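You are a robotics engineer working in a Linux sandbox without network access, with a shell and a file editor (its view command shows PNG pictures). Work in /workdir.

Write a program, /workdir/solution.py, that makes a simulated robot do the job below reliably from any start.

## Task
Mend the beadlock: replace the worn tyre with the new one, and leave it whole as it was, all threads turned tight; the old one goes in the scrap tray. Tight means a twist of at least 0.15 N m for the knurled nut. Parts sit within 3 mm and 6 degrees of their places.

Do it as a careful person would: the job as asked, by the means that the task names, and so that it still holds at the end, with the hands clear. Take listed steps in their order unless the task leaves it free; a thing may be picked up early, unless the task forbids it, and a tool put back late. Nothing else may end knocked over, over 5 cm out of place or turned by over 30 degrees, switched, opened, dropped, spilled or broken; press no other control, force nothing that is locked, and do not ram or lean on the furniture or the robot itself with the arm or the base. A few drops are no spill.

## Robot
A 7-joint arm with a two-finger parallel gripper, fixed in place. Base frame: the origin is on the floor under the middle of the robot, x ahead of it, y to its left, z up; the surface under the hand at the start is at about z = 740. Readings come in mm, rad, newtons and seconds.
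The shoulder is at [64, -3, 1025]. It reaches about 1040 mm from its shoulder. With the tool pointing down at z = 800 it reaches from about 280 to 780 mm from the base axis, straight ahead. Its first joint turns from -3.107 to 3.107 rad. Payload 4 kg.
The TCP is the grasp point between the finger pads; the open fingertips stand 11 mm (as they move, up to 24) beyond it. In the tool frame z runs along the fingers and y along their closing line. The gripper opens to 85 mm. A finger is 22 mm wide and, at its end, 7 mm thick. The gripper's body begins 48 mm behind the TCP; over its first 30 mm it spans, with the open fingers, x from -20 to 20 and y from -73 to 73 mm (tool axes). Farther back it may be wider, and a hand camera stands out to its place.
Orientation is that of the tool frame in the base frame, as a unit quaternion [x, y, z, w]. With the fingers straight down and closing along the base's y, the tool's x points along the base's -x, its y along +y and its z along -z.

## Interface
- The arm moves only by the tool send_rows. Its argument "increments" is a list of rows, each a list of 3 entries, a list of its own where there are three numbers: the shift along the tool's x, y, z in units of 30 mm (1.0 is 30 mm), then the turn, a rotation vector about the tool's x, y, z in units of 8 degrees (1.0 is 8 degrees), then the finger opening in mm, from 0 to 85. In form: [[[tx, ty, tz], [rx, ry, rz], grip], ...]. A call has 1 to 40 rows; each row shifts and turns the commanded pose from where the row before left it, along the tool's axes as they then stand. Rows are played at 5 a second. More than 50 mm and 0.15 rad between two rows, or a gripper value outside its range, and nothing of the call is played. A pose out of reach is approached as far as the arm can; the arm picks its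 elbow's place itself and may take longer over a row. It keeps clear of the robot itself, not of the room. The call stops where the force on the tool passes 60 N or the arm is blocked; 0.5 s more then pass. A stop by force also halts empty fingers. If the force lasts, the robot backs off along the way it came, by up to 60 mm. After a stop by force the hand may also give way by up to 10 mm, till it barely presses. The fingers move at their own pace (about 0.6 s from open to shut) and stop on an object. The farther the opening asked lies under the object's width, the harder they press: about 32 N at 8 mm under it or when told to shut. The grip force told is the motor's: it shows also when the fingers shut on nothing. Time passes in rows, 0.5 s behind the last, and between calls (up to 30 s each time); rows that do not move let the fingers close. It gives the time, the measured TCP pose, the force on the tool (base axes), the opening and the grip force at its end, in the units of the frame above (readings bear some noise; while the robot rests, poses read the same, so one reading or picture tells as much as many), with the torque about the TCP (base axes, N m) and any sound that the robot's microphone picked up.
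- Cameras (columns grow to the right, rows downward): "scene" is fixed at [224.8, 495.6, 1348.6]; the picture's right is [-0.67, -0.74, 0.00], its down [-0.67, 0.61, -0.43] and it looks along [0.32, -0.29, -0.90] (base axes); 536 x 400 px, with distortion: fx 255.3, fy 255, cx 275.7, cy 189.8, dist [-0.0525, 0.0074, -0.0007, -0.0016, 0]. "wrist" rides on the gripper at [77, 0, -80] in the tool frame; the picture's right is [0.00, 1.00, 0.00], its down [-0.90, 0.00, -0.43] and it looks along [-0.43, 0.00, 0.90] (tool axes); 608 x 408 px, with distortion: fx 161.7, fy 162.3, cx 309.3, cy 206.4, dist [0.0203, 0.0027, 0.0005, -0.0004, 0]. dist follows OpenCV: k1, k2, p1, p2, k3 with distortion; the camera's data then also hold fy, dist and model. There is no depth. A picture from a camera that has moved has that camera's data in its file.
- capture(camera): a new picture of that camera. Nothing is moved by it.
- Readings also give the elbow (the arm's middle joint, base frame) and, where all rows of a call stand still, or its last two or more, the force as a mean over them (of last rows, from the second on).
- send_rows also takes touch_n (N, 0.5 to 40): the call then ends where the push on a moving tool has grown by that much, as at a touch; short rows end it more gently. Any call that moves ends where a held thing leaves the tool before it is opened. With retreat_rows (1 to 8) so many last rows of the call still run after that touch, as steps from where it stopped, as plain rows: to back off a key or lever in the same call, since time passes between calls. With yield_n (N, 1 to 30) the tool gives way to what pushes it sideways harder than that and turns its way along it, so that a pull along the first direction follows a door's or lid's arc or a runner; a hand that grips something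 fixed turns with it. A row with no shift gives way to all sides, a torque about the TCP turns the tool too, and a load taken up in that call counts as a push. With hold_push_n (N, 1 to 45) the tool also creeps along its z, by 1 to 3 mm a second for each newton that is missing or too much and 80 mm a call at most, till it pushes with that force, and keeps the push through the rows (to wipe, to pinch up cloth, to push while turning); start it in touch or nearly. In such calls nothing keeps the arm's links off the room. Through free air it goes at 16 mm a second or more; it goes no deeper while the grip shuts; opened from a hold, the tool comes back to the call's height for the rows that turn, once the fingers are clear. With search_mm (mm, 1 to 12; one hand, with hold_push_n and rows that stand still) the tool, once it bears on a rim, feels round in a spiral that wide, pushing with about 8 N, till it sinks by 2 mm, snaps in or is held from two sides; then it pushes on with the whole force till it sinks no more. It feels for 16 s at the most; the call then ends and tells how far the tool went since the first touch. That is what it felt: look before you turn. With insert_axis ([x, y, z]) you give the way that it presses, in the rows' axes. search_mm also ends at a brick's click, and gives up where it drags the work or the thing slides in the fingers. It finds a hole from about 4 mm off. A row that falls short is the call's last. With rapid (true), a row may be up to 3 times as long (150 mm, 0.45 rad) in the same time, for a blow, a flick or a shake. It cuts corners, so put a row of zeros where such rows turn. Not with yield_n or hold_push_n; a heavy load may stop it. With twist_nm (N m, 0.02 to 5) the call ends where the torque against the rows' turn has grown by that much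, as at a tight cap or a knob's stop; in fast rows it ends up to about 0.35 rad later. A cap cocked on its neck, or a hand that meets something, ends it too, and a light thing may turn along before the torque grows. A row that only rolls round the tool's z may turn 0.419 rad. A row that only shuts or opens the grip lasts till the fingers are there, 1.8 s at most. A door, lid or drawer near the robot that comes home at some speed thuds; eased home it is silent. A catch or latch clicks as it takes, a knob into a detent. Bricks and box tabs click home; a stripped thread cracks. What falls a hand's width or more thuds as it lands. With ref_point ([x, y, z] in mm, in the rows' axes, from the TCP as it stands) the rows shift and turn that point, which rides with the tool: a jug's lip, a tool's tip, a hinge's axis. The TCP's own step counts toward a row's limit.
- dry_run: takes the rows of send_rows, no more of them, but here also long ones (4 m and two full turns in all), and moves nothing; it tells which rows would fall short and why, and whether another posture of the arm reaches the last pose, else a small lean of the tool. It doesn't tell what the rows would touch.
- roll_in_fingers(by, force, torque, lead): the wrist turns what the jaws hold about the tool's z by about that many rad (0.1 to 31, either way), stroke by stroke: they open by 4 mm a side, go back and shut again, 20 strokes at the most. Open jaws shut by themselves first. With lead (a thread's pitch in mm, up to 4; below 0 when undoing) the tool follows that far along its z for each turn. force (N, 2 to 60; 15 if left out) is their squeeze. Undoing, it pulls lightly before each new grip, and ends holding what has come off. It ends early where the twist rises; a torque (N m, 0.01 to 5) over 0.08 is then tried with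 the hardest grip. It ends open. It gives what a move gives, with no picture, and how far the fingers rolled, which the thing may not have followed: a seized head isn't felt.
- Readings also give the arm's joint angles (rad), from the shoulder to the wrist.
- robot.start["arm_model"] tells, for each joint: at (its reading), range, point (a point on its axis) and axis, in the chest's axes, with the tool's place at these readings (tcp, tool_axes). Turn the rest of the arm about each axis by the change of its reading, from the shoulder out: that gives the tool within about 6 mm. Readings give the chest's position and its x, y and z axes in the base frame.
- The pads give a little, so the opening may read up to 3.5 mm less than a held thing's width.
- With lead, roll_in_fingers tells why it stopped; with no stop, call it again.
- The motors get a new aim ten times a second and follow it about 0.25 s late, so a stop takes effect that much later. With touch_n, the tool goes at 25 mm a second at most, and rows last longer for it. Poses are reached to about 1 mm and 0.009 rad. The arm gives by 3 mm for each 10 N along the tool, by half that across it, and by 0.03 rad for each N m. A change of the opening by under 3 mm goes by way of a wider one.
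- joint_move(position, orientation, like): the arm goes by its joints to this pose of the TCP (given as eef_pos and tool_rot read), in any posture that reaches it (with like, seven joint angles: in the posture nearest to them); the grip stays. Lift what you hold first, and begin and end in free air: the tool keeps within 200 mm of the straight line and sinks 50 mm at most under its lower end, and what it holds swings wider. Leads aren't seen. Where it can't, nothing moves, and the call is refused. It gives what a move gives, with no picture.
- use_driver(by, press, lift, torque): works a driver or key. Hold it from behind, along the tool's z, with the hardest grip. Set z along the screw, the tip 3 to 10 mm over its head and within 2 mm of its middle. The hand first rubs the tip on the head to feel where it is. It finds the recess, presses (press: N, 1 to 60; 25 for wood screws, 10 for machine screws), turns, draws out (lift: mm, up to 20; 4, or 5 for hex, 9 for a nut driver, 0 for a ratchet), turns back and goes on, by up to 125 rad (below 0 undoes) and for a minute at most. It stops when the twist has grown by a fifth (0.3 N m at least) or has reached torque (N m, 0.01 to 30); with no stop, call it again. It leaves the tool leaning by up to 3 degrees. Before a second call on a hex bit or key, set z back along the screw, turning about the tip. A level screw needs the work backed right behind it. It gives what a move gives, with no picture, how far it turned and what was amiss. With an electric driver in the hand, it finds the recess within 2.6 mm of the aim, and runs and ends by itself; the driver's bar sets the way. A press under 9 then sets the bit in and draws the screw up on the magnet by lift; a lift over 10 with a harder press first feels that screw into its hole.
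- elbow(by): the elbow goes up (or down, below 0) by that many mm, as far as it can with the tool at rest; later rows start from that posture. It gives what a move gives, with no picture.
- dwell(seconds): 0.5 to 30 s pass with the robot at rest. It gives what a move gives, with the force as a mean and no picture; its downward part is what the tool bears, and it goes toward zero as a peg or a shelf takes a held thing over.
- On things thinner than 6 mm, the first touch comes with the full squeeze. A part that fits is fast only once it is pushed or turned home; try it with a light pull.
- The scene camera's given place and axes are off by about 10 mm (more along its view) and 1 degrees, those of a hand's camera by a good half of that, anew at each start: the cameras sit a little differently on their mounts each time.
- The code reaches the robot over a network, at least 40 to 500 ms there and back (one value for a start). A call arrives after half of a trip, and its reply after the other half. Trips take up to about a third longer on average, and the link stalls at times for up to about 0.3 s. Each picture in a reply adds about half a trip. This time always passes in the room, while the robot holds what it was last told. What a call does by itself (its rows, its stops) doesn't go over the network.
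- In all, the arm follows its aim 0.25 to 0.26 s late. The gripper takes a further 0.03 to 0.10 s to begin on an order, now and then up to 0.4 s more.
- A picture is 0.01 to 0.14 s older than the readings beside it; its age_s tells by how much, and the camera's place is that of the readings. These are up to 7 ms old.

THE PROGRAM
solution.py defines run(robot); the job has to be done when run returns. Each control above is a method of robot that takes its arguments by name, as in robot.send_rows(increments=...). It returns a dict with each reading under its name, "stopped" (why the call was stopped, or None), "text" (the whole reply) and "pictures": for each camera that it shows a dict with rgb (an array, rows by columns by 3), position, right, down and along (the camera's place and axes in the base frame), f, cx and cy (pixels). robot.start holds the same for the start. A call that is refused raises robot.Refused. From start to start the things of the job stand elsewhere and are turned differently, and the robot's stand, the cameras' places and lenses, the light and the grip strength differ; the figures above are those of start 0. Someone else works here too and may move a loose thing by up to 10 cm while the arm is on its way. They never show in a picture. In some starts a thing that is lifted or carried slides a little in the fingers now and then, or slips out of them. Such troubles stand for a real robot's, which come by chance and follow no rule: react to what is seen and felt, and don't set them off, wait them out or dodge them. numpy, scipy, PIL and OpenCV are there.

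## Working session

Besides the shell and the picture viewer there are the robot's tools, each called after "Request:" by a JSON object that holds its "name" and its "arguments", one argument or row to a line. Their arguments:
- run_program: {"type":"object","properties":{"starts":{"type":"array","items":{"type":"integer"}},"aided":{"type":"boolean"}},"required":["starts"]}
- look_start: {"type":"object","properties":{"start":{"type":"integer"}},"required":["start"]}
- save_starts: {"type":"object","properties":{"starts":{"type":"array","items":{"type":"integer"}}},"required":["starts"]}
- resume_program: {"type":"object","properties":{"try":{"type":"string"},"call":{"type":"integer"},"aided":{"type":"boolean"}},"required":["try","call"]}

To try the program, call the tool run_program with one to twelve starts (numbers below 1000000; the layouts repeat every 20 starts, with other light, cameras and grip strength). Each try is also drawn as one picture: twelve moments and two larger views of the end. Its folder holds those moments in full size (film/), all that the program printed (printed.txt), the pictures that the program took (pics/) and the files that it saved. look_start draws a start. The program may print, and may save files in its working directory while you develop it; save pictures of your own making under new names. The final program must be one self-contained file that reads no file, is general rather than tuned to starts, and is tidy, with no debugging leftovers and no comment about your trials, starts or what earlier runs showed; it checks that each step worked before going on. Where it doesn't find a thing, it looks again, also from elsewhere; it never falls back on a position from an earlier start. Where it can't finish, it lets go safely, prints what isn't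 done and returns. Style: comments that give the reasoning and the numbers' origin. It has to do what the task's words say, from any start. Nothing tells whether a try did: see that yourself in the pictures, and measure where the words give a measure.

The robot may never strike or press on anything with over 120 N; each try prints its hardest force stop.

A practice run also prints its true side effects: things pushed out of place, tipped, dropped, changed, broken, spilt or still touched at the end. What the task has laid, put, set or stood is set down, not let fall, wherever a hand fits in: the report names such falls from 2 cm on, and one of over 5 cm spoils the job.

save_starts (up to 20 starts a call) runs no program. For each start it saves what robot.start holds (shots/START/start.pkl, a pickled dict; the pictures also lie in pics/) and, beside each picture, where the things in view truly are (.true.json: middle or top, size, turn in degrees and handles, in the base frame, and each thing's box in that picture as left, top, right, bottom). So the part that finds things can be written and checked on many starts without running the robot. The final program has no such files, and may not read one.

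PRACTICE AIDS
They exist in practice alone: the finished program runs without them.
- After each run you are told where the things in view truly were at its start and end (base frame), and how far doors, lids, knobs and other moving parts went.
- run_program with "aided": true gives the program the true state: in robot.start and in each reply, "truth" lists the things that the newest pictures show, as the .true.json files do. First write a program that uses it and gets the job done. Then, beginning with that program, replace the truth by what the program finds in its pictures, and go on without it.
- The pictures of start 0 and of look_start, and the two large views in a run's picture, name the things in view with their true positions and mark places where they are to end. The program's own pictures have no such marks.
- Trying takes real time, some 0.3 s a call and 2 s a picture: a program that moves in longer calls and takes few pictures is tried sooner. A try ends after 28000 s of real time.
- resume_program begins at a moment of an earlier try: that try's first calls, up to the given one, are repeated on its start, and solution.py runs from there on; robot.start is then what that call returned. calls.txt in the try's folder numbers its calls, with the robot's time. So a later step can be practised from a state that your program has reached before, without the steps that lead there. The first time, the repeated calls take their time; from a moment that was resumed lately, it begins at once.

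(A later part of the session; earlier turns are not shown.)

```bash
cd /workdir && ls && cat mk.sh && cat src/a_head.py src/b_vision.py
```

```text
__pycache__
a.py
base.py
cal.py
cal_body.py
crop.py
ds.py
dv.py
e1.py
ev.py
geo.py
lg.sh
mk.sh
old
ov.py
pics
pre.py
runs
shots
skel.py
solution.py
src
st.py
start0
sv.py
tile.py
tr.py
tt.py
v
z.py
#!/bin/bash
cd /workdir; if [ "$1" = final ]; then cat src/[a-d]_*.py > solution.py; else cat src/[a-d]_*.py src/z_dev.py > solution.py; fi
python3 -m py_compile solution.py && (python3 -m pyflakes solution.py 2>/dev/null | head); wc -l solution.py
"""Mend the beadlock wheel: take the stack apart, change the tyre, build it up again.

The wheel stands on a threaded spindle.  From the top: hub cap (snapped on),
knurled nut (threaded), brass weight, outer rim, tyre, inner rim (all loose).
Lengths are in mm, angles in rad, forces in N, and places in the base frame.
"""
from collections import namedtuple

import cv2
import numpy as np
from scipy import ndimage
from scipy.optimize import least_squares
from scipy.spatial.transform import Rotation

# ---------------------------------------------------------------- the things
# Heights and diameters are the parts' own dimensions; they say nothing about
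# where anything stands, which always comes from the pictures.
TABLE = 740.0                 # given with the task
SPINDLE_TOP = TABLE + 105.0
RING_Z = TABLE + 68.0         # upper face of the outer rim's red ring, on the wheel

# outline: (radius, height) of the circles whose hull is the part's silhouette.
# hole: radius inside which the part need not show its colour.
# seat: height of its underside on the wheel.
# hold: TCP above its underside.  The fingertips reach 23 to 24 mm beyond the
#   TCP, so that they end 1 mm above the table; on the rim they hold the hub.
# width: what the jaws read on it.  opening: the jaws' gap for passing over it.
# aside, lean: a tyre is 104 mm across and the jaws open to 85, so they pinch its
#   wall, off its middle, and lean outward to keep the hand off the spindle.
Part = namedtuple('Part', 'name colour outline hole seat hold width opening aside lean',
                  defaults=(0.0, 0.0))
CAP = Part('hub cap', 'red', ((8.5, 0), (8.5, 11), (7, 13)), 0, TABLE + 96, 25.5, 17, 40)
NUT = Part('knurled nut', 'dark', ((15, 0), (15, 11)), 5, TABLE + 84, 25.0, 29.5, 46)
WEIGHT = Part('brass weight', 'yellow', ((13, 0), (13, 7)), 5, TABLE + 77, 25.0, 25.5, 44)
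RIM = Part('outer rim', 'red', ((29, 10), (29, 13)), 23, TABLE + 55, 36.0, 20, 33)
NEW = Part('new tyre', 'dark', ((44, 1), (50, 6), (52, 13), (52, 31), (50, 38), (44, 43)),
           30, TABLE + 23, 45.5, 31.5, 48, 42.3, np.radians(15))
WORN = NEW._replace(name='worn tyre')
THREAD_START = NUT.seat + 6.5          # the nut's underside when it first meets the thread
TRAY_SIZE = np.array([150.0, 136.0])   # outer size at the lip
TRAY_FLOOR, TRAY_LIP = TABLE + 4.0, TABLE + 26.0

Place = namedtuple('Place', 'xy base')   # a part's middle, and the height of its underside
SHOULDER = np.array([64.0, -3.0])      # given with the task
CAMERA_OUT = 77.0                      # the hand camera's place along the tool's x
CARRY = TABLE + 165.0                  # TCP height at which a held tyre clears the spindle by 14
UP = np.array([0.0, 0.0, 1.0])


def at(xy, z):
    return np.array([xy[0], xy[1], z], float)


def heading(angle):
    return np.stack([np.cos(angle), np.sin(angle)], -1)


def bearing(xy):
    """Direction of a place as seen from the shoulder."""
    return float(np.arctan2(xy[1] - SHOULDER[1], xy[0] - SHOULDER[0]))


def wrap(angle):
    return (angle + np.pi) % (2 * np.pi) - np.pi


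def gap(a, b):
    return float(np.hypot(a[0] - b[0], a[1] - b[1]))


def radius(part):
    return max(r for r, _ in part.outline)


def height(part):
    return max(z for _, z in part.outline)


def fingertip(width):
    """How far the fingertips stand beyond the TCP: 24 mm shut, 11 mm wide open."""
    return float(np.interp(width, [17, 30, 45, 60, 85], [24.2, 23.4, 21.8, 18.9, 11.0]))


def tool_axes(yaw, lean=0.0):
    """Fingers down, the camera's side towards `yaw`; `lean` tips the hand towards its +y."""
    c, s = np.cos(yaw), np.sin(yaw)
    upright = np.array([[c, s, 0], [s, -c, 0], [0, 0, -1.0]])
    return upright @ Rotation.from_rotvec([lean, 0, 0]).as_matrix()


def grip_point(part, place, yaw):
    """Where the TCP stands when it holds the part at that place."""
    return at(place.xy + part.aside * heading(yaw - np.pi / 2), place.base + part.hold)


# -------------------------------------------------------------------- seeing
def stated_pose(picture):
    axes = np.array([picture['right'], picture['down'], picture['along']], float).T
    return np.array(picture['position'], float), Rotation.from_matrix(axes).as_matrix()


class View:
    """A picture with the lens and the pose of the camera that took it."""

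    def __init__(self, picture, position, axes):
        self.rgb = picture['rgb'].astype(np.float32)
        self.lens = np.array([[picture['f'], 0, picture['cx']],
                              [0, picture.get('fy', picture['f']), picture['cy']], [0, 0, 1.0]])
        self.dist = np.array(picture.get('dist', np.zeros(5)), float)
        self.nominal = position, axes
        self.position, self.axes = position, axes
        self.clear = np.ones(self.rgb.shape[:2], np.float32)   # 0 where the hand is in the way

    def correct(self, error):
        """Apply the mount's error: three shifts and three turns, in the camera's axes."""
        position, axes = self.nominal
        self.position = position + axes @ error[:3]
        self.axes = axes @ Rotation.from_rotvec(error[3:6]).as_matrix()

    def project(self, points):
        d = (np.asarray(points, float) - self.position) @ self.axes
        depth = np.maximum(d[..., 2], 1e-3)
        x, y = d[..., 0] / depth, d[..., 1] / depth
        k1, k2, p1, p2, k3 = self.dist
        r2 = np.minimum(x * x + y * y, 6.0)     # the polynomial only holds within the picture
        k = 1 + r2 * (k1 + r2 * (k2 + r2 * k3))
        x, y = (x * k + 2 * p1 * x * y + p2 * (r2 + 2 * np.minimum(x * x, 6.0)),
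                y * k + 2 * p2 * x * y + p1 * (r2 + 2 * np.minimum(y * y, 6.0)))
        return np.stack([x, y], -1) * np.diag(self.lens)[:2] + self.lens[:2, 2]

    def onto(self, points, z):
        """Where the sight lines through these points meet the level z."""
        d = points - self.position
        return (self.position + d * ((z - self.position[2]) / d[..., 2:]))[..., :2]

    def sample(self, image, xy, z):
        """The image's values at the places xy (rows, columns, 2) of the level z."""
        uv = self.project(np.dstack([xy, np.full(xy.shape[:2], z)]))
        uv = np.clip(uv, -1e4, 1e4).astype(np.float32)
        return cv2.remap(image, uv[..., 0], uv[..., 1], cv2.INTER_LINEAR)

    def share(self, colour, xy, z, inner, outer):
        """How much of a ring at the level z shows this colour, of what is visible of it."""
        ring = xy + np.linspace(inner, outer, 8)[:, None, None] * heading(np.arange(63) / 10)
        clear = self.sample(self.clear, ring, z)
        return float((self.sample(self.shade[colour], ring, z) * clear).sum()
                     / max(clear.sum(), 40))

    def hide(self, points):
        """Rule out the part of the picture that the hull of these points covers."""
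        hull = cv2.convexHull(np.clip(self.project(points), -3000, 3000).astype(np.int32))
        cv2.fillConvexPoly(self.clear, hull, 0)
        cv2.polylines(self.clear, [hull], True, 0, 5)

    def hide_hand(self, position, axes, width):
        """Fingers 22 wide, body 40 by 146 from 48 mm behind the TCP, as the task gives them."""
        half, tip = width / 2, fingertip(width)
        for side in (-1, 1):
            pad = [(12, half, tip), (12, half + 8, tip), (12, half, tip - 40),
                   (12, half + 12, tip - 40)]
            link = [(14, half, tip - 36), (16, half + 22, tip - 36), (20, 75, -48),
                    (20, 75, -70), (20, min(half, 12), -48)]
            body = [(22, 0, -46), (22, 75, -46), (40, 0, -78), (40, 75, -78)]
            for piece in (pad, link, body):
                corners = np.array([(s * x, side * y, z) for x, y, z in piece for s in (-1, 1)])
                self.hide(position + corners @ axes.T)

    def hide_part(self, part, place):
        turn = heading(np.arange(21) * 0.3)
        self.hide(np.vstack([np.c_[place.xy + (r + 2) * turn, np.full(21, place.base + z)]
                             for r, z in part.outline]))


def grid(centre, half, step):
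    ticks = np.arange(-half, half + step / 2, step)
    return np.dstack(np.meshgrid(centre[0] + ticks, centre[1] + ticks))


def band(inner, outer, step):
    """Kernel that takes the mean over a ring."""
    n = int(outer / step) + 1
    r = np.hypot(*np.mgrid[-n:n + 1, -n:n + 1]) * step
    kernel = ((r >= inner) & (r <= outer)).astype(np.float32)
    return kernel / kernel.sum()


def smooth(image, kernel):
    return cv2.filter2D(image, -1, kernel, borderType=cv2.BORDER_CONSTANT)


def ramp(value, low, high):
    return np.clip((value - low) / (high - low), 0, 1).astype(np.float32)


def peaks(score, places, apart, count):
    """The best `count` local maxima, as (score, place)."""
    score, found = score.copy(), []
    for _ in range(count):
        k = np.unravel_index(score.argmax(), score.shape)
        found.append((float(score[k]), places[k]))
        score[np.linalg.norm(places - places[k], axis=2) < apart] = -np.inf
    return found


def shades(rgb, wood):
    """How much each pixel shows each colour that matters here, from 0 to 1.

    Colours are logarithmic ratios to the table's wood, which takes out the light
    and the camera's colour cast.  Each ramp starts above the wood's own grain and
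    shadows and ends at the thing's colour under glare.
    """
    r, g, b = np.moveaxis(np.log((rgb + 8) / (wood + 8)), -1, 0)
    blue = ramp(b - r, 0.7, 1.0) * ramp(b, -0.7, -0.4)
    yellow = ramp(g - b, 0.10, 0.35) * ramp(r - g, 0.35, 0.2) * ramp(r, -0.9, -0.6)
    shining_brass = ramp(g, 0.15, 0.30) * ramp(g - b, -0.15, 0.0) * ramp(r - g, -0.02, -0.08)
    return {'red': ramp(r - g, 0.12, 0.40) * ramp(g - b, 0.45, 0.25) * ramp(r, -1.0, -0.7),
            'yellow': np.maximum(yellow, shining_brass),
            'dark': ramp(r, -0.30, -0.65) * (1 - blue),
            'blue': blue,
            'white': ((r - g > -0.17) & (g - b < -0.11) & (g > -0.3)).astype(np.float32),
            'wood': ((np.abs(r - g) < 0.10) & (np.abs(g - b) < 0.13)
                     & (np.abs(g) < 0.5)).astype(np.float32)}


def trace(view, image, points, normals, z, reach):
    """Find the edge within `reach` of each point of the level z, along its normal.

    Returns the edge's distance from each point, and where an edge was seen.
    """
    step = 0.25
    t = np.arange(-reach - 1, reach + 1 + step / 2, step)
    line = points[:, None] + normals[:, None] * t[None, :, None]
    profile = view.sample(image, line, z)
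    fall = -ndimage.gaussian_filter1d(profile, 2.5, axis=1, order=1, mode='nearest')
    rows, k = np.arange(len(points)), fall[:, 4:-4].argmax(1) + 4
    before, peak, after = fall[rows, k - 1], fall[rows, k], fall[rows, k + 1]
    seen = (peak > before) & (peak >= after) & (view.sample(view.clear, line, z).min(1) > 0.99)
    if seen.any():
        seen &= peak > max(0.35 * np.median(peak[seen]), 0.005)
    vertex = 0.5 * (before - after) / np.minimum(before - 2 * peak + after, -1e-9)
    return t[k] + step * np.clip(vertex, -1, 1), seen


def silhouette(view, part, xy, base, normals):
    """Points of the part's silhouette as the camera casts it on its middle level."""
    r, z = np.array(part.outline, float).T
    level = base + z.mean()
    scale = (level - view.position[2]) / (base + z - view.position[2])
    centres = view.position[:2] + np.outer(scale, xy - view.position[:2])
    k = (normals @ centres.T + r * scale).argmax(1)
    return centres[k] + normals * (r * scale)[k, None], level


Fit = namedtuple('Fit', 'xy share swell')


def fit_outline(view, part, xy, base):
    """Slide the part's silhouette onto the edges in the picture.

    share: how much of the visible silhouette lies on an edge, 0 if too little shows.
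    swell: how much larger than the part's the radius came out.
    """
    normals = heading(np.linspace(0, 2 * np.pi, 60, endpoint=False))
    design = np.c_[normals, np.ones(len(normals))]
    slack = 0.8 + 0.02 * radius(part)       # knurls and tread blocks roughen the edge
    # Shadows count as somewhat dark too, so dark things are traced by plain brightness.
    image = -np.log(view.rgb[..., 0] + 8) if part.colour == 'dark' else view.shade[part.colour]
    xy, swell, share = np.array(xy, float), 0.0, 0.0
    for reach in (4 * slack, 3 * slack, 2 * slack):
        points, level = silhouette(view, part, xy, base, normals)
        offset, seen = trace(view, image, points, normals, level, reach)
        if seen.sum() < 20:
            return Fit(xy, 0.0, 0.0)
        shift = least_squares(lambda x: design[seen] @ x - offset[seen], np.zeros(3),
                              loss='cauchy', f_scale=slack / 2).x
        xy, swell = xy + shift[:2], shift[2]
        visible = view.sample(view.clear, points[None], level)[0] > 0.99
        share = np.sum(seen & (np.abs(design @ shift - offset) < slack)) / max(visible.sum(), 40)
    return Fit(xy, float(share), float(swell))


def fits(fit, part):
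    return fit.share > 0.5 and abs(fit.swell) < 2 + 0.04 * radius(part)


def find_part(view, part, near, within, shun):
    """The Place of a part that lies flat on the table or in the tray, or None.

    A ring of its colour with none of that colour around it is a candidate; the
    silhouette then has to fit.  White around it would be a print on the leaflet.
    `shun` lists (place, distance) to leave out.
    """
    r = radius(part)
    step, margin = max(1.0, r / 20), 2 + 0.15 * r
    level = TABLE + np.mean([z for _, z in part.outline])
    places = grid(near, within + r + 3 * margin, step)
    clear = view.sample(view.clear, places, level)
    colour = view.sample(view.shade[part.colour], places, level) * clear
    body, around = band(part.hole, r - 1, step), band(r + margin, r + 2.5 * margin, step)
    score = (smooth(colour, body) / np.maximum(smooth(clear, body), 0.7)
             - smooth(colour, around) / np.maximum(smooth(clear, around), 0.3))
    score[np.linalg.norm(places - near, axis=2) > within] = 0
    for place, distance in shun:
        score[np.linalg.norm(places - place, axis=2) < distance] = 0
    for value, xy in peaks(score, places, r, 4):
        if value > 0.4 and view.share('white', xy, level, r + margin, r + 2.5 * margin) < 0.5:
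            in_tray = view.share('yellow', xy, level, r + margin, r + 1.5 * margin) > 0.6
            base = TRAY_FLOOR if in_tray else TABLE
            fit = fit_outline(view, part, xy, base)
            if fits(fit, part):
                return Place(fit.xy, base)
    return None


def level_on_spindle(view, part, axis):
    """Height of the underside of a part that is on the spindle, or None.

    The camera has to look from the side.  The part's middle is where the sight
    line through it crosses the spindle's axis.
    """
    distance = gap(axis, view.position)
    away = (axis - view.position[:2]) / distance
    for base in np.arange(part.seat, SPINDLE_TOP, 4):
        fit = fit_outline(view, part, axis, base)
        miss = fit.xy - axis
        if fits(fit, part) and abs(miss @ [-away[1], away[0]]) < 2.5:
            below = view.position[2] - base - np.mean([z for _, z in part.outline])
            return base + below * (1 - distance / (distance + miss @ away))
    return None


Tray = namedtuple('Tray', 'xy angle')      # its middle and the direction of its long side


def find_tray(view, near, within):
    """The yellow tray, or None.

    Pixels that are hidden, or dark like a tyre in the tray, count for nothing.
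    The score is about the share of the tray that shows, less what contradicts it.
    """
    step, level = 2.5, TRAY_LIP - 3
    places = grid(near, within + 115, step)
    clear = view.sample(view.clear, places, level)
    yellow = view.sample(view.shade['yellow'], places, level) * clear
    other = np.maximum(clear - yellow - view.sample(view.shade['dark'], places, level), 0)
    offsets, best, tray = grid((0, 0), 115, step), 0.3, None
    outside = np.linalg.norm(places - near, axis=2) > within
    for angle in np.radians(np.arange(0, 180, 4)):
        sides = np.abs(offsets @ heading(np.array([angle, angle + np.pi / 2])).T)
        beyond = (sides - TRAY_SIZE / 2).max(2)
        inside = (beyond < 0).astype(np.float32)
        edge = ((beyond >= 0) & (beyond < 12)).astype(np.float32)
        score = (smooth(yellow - 2 * other, inside) - 2 * smooth(yellow, edge)) / inside.sum()
        score[outside] = 0
        k = np.unravel_index(score.argmax(), score.shape)
        if score[k] > best:
            best, tray = score[k], Tray(places[k], angle)
    return tray


def wheel_candidates(view, near, within):
    """Places that look like the whole wheel from above: a red ring in a dark tyre.

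    The wheels printed on the leaflet have half the size, and score far lower.
    """
    step = 2.0
    places = grid(near, within + 70, step)
    rgb = view.sample(view.rgb, places, RING_Z) + 8
    r, g, b = np.moveaxis(np.log(rgb), -1, 0)
    red = ramp(np.minimum(r - g, r - 2 * g + b), 0.08, 0.35)
    tyre = band(35, 47, step)
    darker = smooth(g, band(58, 68, step)) - smooth(g, tyre)
    brighter_hub = smooth(r, band(0, 28, step)) - smooth(r, tyre)
    score = ((smooth(red, band(23, 29, step)) - smooth(red, tyre)).clip(0)
             * ramp(darker, 0, 0.5) * ramp(brighter_hub, 0, 0.4))
    score *= smooth(view.sample(view.clear, places, RING_Z), band(0, 50, step)) > 0.8
    return peaks(score, places, 60, 3)


def calibrate(views, guesses, error):
    """Find the spindle's axis and the hand camera's mounting error together.

    The mount is off by several mm.  Seen with the hand turned different ways, that
    error turns with the hand while the wheel stays, which tells the two apart.
    The marks are both edges of the red ring, with radii of about 29 and 23 mm.
    Returns the error, the axis and the median misfit of the edge points.
    """
    normals = heading(np.linspace(0, 2 * np.pi, 90, endpoint=False))
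    radii = np.array([29.0, 22.7])
    x = np.r_[error, np.mean(guesses, 0), radii]
    for reach in (3.0, 1.5, 1.2):
        marks = []
        for view, centre in zip(views, guesses):
            redness = (view.rgb[..., 0] - view.rgb[..., 1]) / 100
            for k, sign in ((8, 1), (9, -1)):
                points = centre + x[k] * normals
                offset, seen = trace(view, redness, points, sign * normals, RING_Z, reach)
                edge = np.c_[points + sign * normals * offset[:, None], np.full(90, RING_Z)]
                for z, r in ((NUT.seat, 17), (CAP.seat, 17), (CAP.seat + height(CAP), 11)):
                    seen &= np.linalg.norm(view.onto(edge, z) - centre, axis=1) > r   # hidden
                marks.append((view, k, (edge[seen] - view.position) @ view.axes))
        if min(len(rays) for _, _, rays in marks) < 20:
            return x[:6], x[6:8], np.inf

        def misfit(x):
            errors = []
            for view, k, rays in marks:
                view.correct(x[:6])
                hits = view.onto(view.position + rays @ view.axes.T, RING_Z)
                errors.append(np.linalg.norm(hits - x[6:8], axis=1) - x[k])
            # Weighed as edges good to 0.3 mm, a mount to 6 mm and half a degree.
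            return np.concatenate(errors + [x[:3] * 0.3 / 6, x[3:6] * 0.3 / 0.008,
                                            3 * (x[8:] - radii)])

        x = least_squares(misfit, x, loss='soft_l1', f_scale=0.3, x_scale='jac').x
        residual = float(np.median(np.abs(misfit(x))))
        guesses = [x[6:8]] * len(views)
    return x[:6], x[6:8], residual
```

```bash
cd /workdir && cat src/c_arm.py src/z_dev.py dv.py st.py
```

```text
# -------------------------------------------------------------------- moving
class Unfinished(Exception):
    """A step has failed, and there is nothing left to try."""


class Retry(Exception):
    """A step went amiss, but the hand is empty and the step can be begun anew."""


class Arm:
    """Rows count from the commanded pose, so this keeps track of it."""

    def __init__(self, robot):
        self.robot = robot
        self.load = None               # the Part between the fingers
        self.opening, self.lean, self.heard = 85.0, 0.0, ''
        self.read(robot.start)
        self.adopt()

    def read(self, reply):
        self.position = np.array(reply['eef_pos'], float)
        self.axes = Rotation.from_quat(reply['tool_rot']).as_matrix()
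        self.joints, self.width = reply['joint angles'], reply['grip_width']
        self.force = np.array(reply.get('mean force', reply['wrist_force']), float)
        self.heard += reply['text'].partition('heard:')[2].split('\n')[0]
        return reply.get('stopped')

    def adopt(self):
        """After a stop the commanded pose is the measured one, to within a mm or so."""
        rough = bearing(self.position) + self.joints[6]     # tells which full turn it is
        self.yaw = rough + wrap(np.arctan2(self.axes[1, 0], self.axes[0, 0]) - rough)
        self.aim, self.exact = self.position.copy(), False

    def jump(self, target, yaw, lean=0.0, like=None):
        """Go by the joints.  This sets the commanded pose anew, so errors don't add up."""
        turn = Rotation.from_matrix(tool_axes(yaw, lean)).as_quat()
        stopped = self.read(self.robot.joint_move(
            position=[float(x) for x in target], orientation=turn.tolist(),
            like=[float(q) for q in like or self.joints]))
        self.aim, self.yaw, self.lean, self.exact = np.array(target, float), yaw, lean, True
        if stopped:
            self.adopt()

    def move(self, target=None, yaw=None, lean=None, opening=None, step=30.0, rest=0, **guard):
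        """Go straight, `step` mm a row, then stand for `rest` rows.  Returns why it stopped."""
        target = self.aim if target is None else np.array(target, float)
        yaw = self.yaw if yaw is None else yaw
        lean = self.lean if lean is None else lean
        self.opening = self.opening if opening is None else float(opening)
        shift, turn = target - self.aim, np.array([yaw - self.yaw, lean - self.lean])
        count = int(np.ceil(max(np.linalg.norm(shift) / step, np.linalg.norm(turn) / 0.14)))
        poses = [tool_axes(*([self.yaw, self.lean] + turn * k))
                 for k in np.linspace(0, 1, count + 1)]
        rows = [[(a.T @ shift / count / 30).tolist(),
                 (Rotation.from_matrix(a.T @ b).as_rotvec() / np.radians(8)).tolist(),
                 self.opening] for a, b in zip(poses, poses[1:])]
        rows += [[[0, 0, 0], [0, 0, 0], self.opening]] * rest
        stopped = None
        while rows and not stopped:
            stopped = self.read(self.robot.send_rows(increments=rows[:40], **guard))
            rows = rows[40:]
        self.aim, self.yaw, self.lean = target, yaw, lean
        if stopped:
            self.adopt()
        if self.load and self.width < self.load.width / 2:
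            self.load = None
            raise Retry('it slipped out of the fingers')
        if stopped and 'left the tool' in stopped and not self.load:
            return self.move(target, yaw, lean, None, step, rest, **guard)   # word of an old slip
        return stopped

    def go(self, *pose, **how):
        """A move through free air, which nothing should stop."""
        stopped = self.move(*pose, **how)
        if stopped:
            raise Unfinished('the arm was ' + stopped)

    def feel(self, target, step=2.0, force=5.0):
        """Go slowly until a touch; returns how far short of the target's height that was.

        A stop takes 0.25 s, which at 2 mm a row adds 8 N at most.  Under 5 N the
        noise of the reading would set it off.
        """
        self.move(target, step=step, touch_n=force)
        return self.position[2] - target[2]

    def rise(self):
        if self.aim[2] < CARRY - 1:
            self.go(at(self.aim, CARRY))
        if not self.exact:
            self.jump(self.aim, self.yaw, self.lean)

    def travel(self, xy, yaw, lean=0.0, opening=None, z=CARRY):
        """Up first, then across; it ends at rest, as a picture needs."""
        self.rise()
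        self.go(at(xy, z), yaw, lean, opening, rest=2)

    def roll(self, by, **how):
        """Turn the nut stroke by stroke along its thread, whose pitch is 1 mm."""
        stopped = self.read(self.robot.roll_in_fingers(by=by, force=30, lead=np.sign(by), **how))
        self.adopt()
        self.opening = 0.0 if self.width < NUT.width + 3 else NUT.opening
        return stopped or ''


class Eye:
    """The hand camera, with what has been learnt of its mount and of the light."""

    def __init__(self, arm):
        self.arm = arm
        self.error, self.offset, self.wood = np.zeros(6), np.zeros(3), None

    def look(self):
        arm = self.arm
        picture = arm.robot.capture(camera='wrist')['pictures']['wrist']
        position, axes = stated_pose(picture)
        view = View(picture, position - self.offset, axes)
        view.correct(self.error)
        view.tool = arm.position, arm.axes
        view.hide_hand(arm.position, arm.axes, arm.width)
        if self.wood is not None:
            view.shade = shades(view.rgb, self.wood)
        return view

    def learn(self, views, wheel):
        """Calibrate on views of the wheel; returns its axis, or None if they disagree.

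        The camera's stated place is off against the tool's readings by a constant
        shift in the base frame too.  That is what does not turn with the hand.
        """
        turning = np.vstack([np.c_[view.tool[1][:2, :2], np.eye(2)] for view in views])
        apart = np.concatenate([(view.nominal[0] - view.tool[0])[:2] for view in views])
        shift = np.r_[np.linalg.lstsq(turning, apart, rcond=None)[0][2:], 0]
        self.offset = self.offset + shift
        for view in views:
            view.nominal = view.nominal[0] - shift, view.nominal[1]
            view.correct(np.zeros(6))
        above = [view for view in views if gap(view.position, wheel) < 40]
        guesses = [wheel_candidates(view, wheel, 40)[0][1] for view in above]
        error, axis, _ = calibrate(above, guesses, np.zeros(6))
        for view in views:
            view.correct(error)
        error, axis, misfit = calibrate(views, [axis] * len(views), error)
        if misfit > 0.4:               # edges are traced to 0.1 or 0.2 mm
            return None
        self.error = error
        # Most of what lies 80 to 150 mm from the wheel is bare table.
        ring = axis + np.arange(80, 150, 3.0)[:, None, None] * heading(np.arange(126) / 20)
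        self.wood = np.median(np.vstack([
            view.sample(view.rgb, ring, TABLE)[view.sample(view.clear, ring, TABLE) > 0.99]
            for view in views]), 0)
        for view in views:
            view.shade = shades(view.rgb, self.wood)
        return axis




# ======================= development wrapper (never in the final file) =======================
import pickle, time, traceback
np.set_printoptions(precision=1, suppress=True, linewidth=200)
LOG = open('log.txt', 'w')
def log(*a): print(*a, file=LOG, flush=True)
SKIP = ('t:','eef_pos','tool_rot','wrist_force','torque','grip_width','grasp_force','joint angles','elbow','chest','joints allow','mean force')
SHORT = {'hub cap':'cap','knurled nut':'nut','brass hub weight':'wgt','outer rim':'rim','inner rim':'inn','new tyre':'new','worn tyre':'worn','scrap tray':'tray'}
ALIAS = {'brass weight':'brass hub weight'}
class Spy:
    def __init__(s, robot):
        s.r = robot; s.start = robot.start; s.Refused = robot.Refused; s.n = 0; s.job = None; s.truth = {}
    def __getattr__(s, name):
        def call(**kw):
            o = getattr(s.r, name)(**kw); s.n += 1
            if name == 'capture':
                cam = kw['camera']; pic = dict(o['pictures'][cam]); a = s.job.arm; tr = o.get('truth') or []
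                pic.update(p=a.position.copy(), R=a.axes.copy(), w=a.width, truth=tr, load=a.load and a.load.name, offset=s.job.eye.offset, error=s.job.eye.error, wood=s.job.eye.wood)
                pickle.dump(pic, open('p%03d.pkl' % s.n, 'wb'))
                s.truth = {t['name']: t for t in tr if 'centre' in t}
                log(s.n, 'PIC', ' '.join('%s%s y%s t%s' % (SHORT[k], str([int(x) for x in t['centre']]).replace(' ',''), int(t['yaw']), t.get('tilt')) for k, t in s.truth.items() if k in SHORT))
            elif 'eef_pos' in o:
                arg = {k: v for k, v in kw.items() if k not in ('increments','like','orientation','position')}
                if 'increments' in kw: arg = '%dr g%.0f %s' % (len(kw['increments']), kw['increments'][-1][2], ' '.join('%s=%s' % x for x in arg.items()))
                R = Rotation.from_quat(o['tool_rot']).as_matrix()
                ex = ' / '.join(l for l in o['text'].split('\n') if not l.startswith(SKIP))
                ex = ex.split('; the commanded pose')[0].replace('the force on the tool changed by as much as was asked', 'TOUCH')
                log(s.n, 't%.0f' % o['t'], name[:4], arg or '', '->', '%.1f %.1f %.1f' % tuple(o['eef_pos']), 'y%.2f' % np.arctan2(R[1,0], R[0,0]), 'F %.1f %.1f %.1f' % tuple(o.get('mean force', o['wrist_force'])), 'w%.1f' % o['grip_width'], ex)
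            return o
        return call
def brief(x):
    if isinstance(x, Part): return x.name
    if isinstance(x, View): return 'view'
    if isinstance(x, (float, np.floating)): return '%.2f' % x
    if isinstance(x, (Place, Tray)): return '(%.1f,%.1f;%.1f)' % (x[0][0], x[0][1], x[1])
    if isinstance(x, np.ndarray) and x.size < 7: return str(x)
    if x is None or isinstance(x, (bool, int, str, np.bool_)): return str(x)
    return '.'
def traced(f, name, before=False):
    def g(*a, **k):
        if before: log('>>', name, *[brief(x) for x in a[1:]])
        t = time.process_time(); r = f(*a, **k); t = time.process_time() - t
        if not before: log('    ', name, *[b for b in map(brief, a) if b not in ('.', 'view')], '=', brief(r), '(%.1fs)' % t if t > 1 else '')
        return r
    return g
for _n in ('find_part', 'level_on_spindle', 'find_tray'): globals()[_n] = traced(globals()[_n], _n)
for _c, _n in ((Bench,'best_yaw'),(Bench,'free_spot'),(Bench,'still_free'),(Job,'set_down'),(Eye,'learn')): setattr(_c, _n, traced(getattr(_c, _n), _n))
for _n in ('take_off','scrap','put_on'): setattr(Job, _n, traced(getattr(Job, _n), _n, True))
_print = print
def print(*a, **k):
    _print(*a, **k)
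    if 'file' not in k: log('!!', *a)
_init = Job.__init__
def _job_init(s, robot): robot.job = s; _init(s, robot)
Job.__init__ = _job_init
_survey = Job.survey
def _survey2(s):
    _survey(s); b = s.bench
    pickle.dump(dict(bare=b.bare, leaflet=b.leaflet, axis=b.axis, top=b.heights(None)), open('bench.pk', 'wb'))
Job.survey = _survey2
_set_down = Job.set_down
def _set_down2(s, place, yaw, over):
    a = s.arm
    if 'truth' in a.robot.start:
        v = s.eye.look(); h = s.held_place(); t = a.robot.truth.get(ALIAS.get(a.load.name, a.load.name))
        f = fit_outline(v, a.load, h.xy, h.base); T = tool_axes(a.yaw)[:2, :2]
        if t: log('     HELD', a.load.name, 'true', (np.array(t['centre'][:2]) - h.xy) @ T, 'dz %.1f' % (t['centre'][2] - h.base - (11 if a.load == RIM else height(a.load) / 2)), 'tilt', t.get('tilt'), 'seen', (f.xy - h.xy) @ T, '%.2f %.2f' % f[1:])
    return _set_down(s, place, yaw, over)
Job.set_down = _set_down2
_run = run
def run(robot):
    try: _run(Spy(robot))
    except Exception: print(traceback.format_exc()[-600:])
import pickle,glob,numpy as np,cv2,os,sys
for f in sorted(glob.glob('/workdir/src/[a-d]_*.py')): exec(open(f).read())
np.set_printoptions(precision=2,suppress=True,linewidth=170)
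PARTS={p.name:p for p in (CAP,NUT,WEIGHT,RIM,NEW,WORN)}; TN={CAP:'hub cap',NUT:'knurled nut',WEIGHT:'brass hub weight',RIM:'outer rim',NEW:'new tyre',WORN:'worn tyre'}
def pv(d,n=None):
    f=d if n is None else 'runs/%s/p%03d.pkl'%(d,n)
    p=pickle.load(open(f,'rb'))
    if p['wood'] is None: return None
    sp,sa=stated_pose(p); v=View(p,sp-p['offset'],sa); v.correct(p['error']); v.hide_hand(p['p'],p['R'],p['w']); v.tool=p['p'],p['R']
    v.shade=shades(v.rgb,p['wood']); v.wood=p['wood']; v.T={t['name']:t for t in p['truth'] if 'centre' in t}; v.pic=p
    v.axis=pickle.load(open(os.path.dirname(f)+'/bench.pk','rb'))['axis']; return v
def tc(v,part):
    t=v.T.get(TN[part]); return None if t is None else np.array(t['centre'],float)
def crop(v,p,half=32,sc=6,im=None):
    u=v.project(p); im=v.rgb if im is None else im
    return cv2.resize(cv2.getRectSubPix(im.astype(np.float32),(2*half,2*half),(float(u[0]),float(u[1]))),None,fx=sc,fy=sc,interpolation=cv2.INTER_CUBIC)
def sheet(L,nc,f='v/t.png'):
    L=[np.clip(x,0,255).astype(np.uint8) for x in L]; L=[x if x.ndim==3 else np.dstack([x]*3) for x in L]
    while len(L)%nc: L.append(np.zeros_like(L[0]))
    cv2.imwrite(f,np.vstack([np.hstack(L[i:i+nc]) for i in range(0,len(L),nc)])[...,::-1])
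import sys,glob,re
for d in sorted(glob.glob('runs/%s*'%sys.argv[1]),key=lambda x:int(x.split('start')[1])):
    T=open(d+'/log.txt').read(); L=T.split('\n')
    sd=[l.split()[-1] if not l.split()[-1].startswith('(') or ';' in l.split()[-1] else l.split()[-2] for l in L if 'set_down' in l]
    print(d[5:],'search',T.count('search_mm'),'snap',T.count('snap'),'None',T.count('= None'),'rolls',T.count(' roll '),'crack',T.count('crack'),'thud',T.count('thud'),'high',' '.join('%.0f'%float(x) for x in sd))
```

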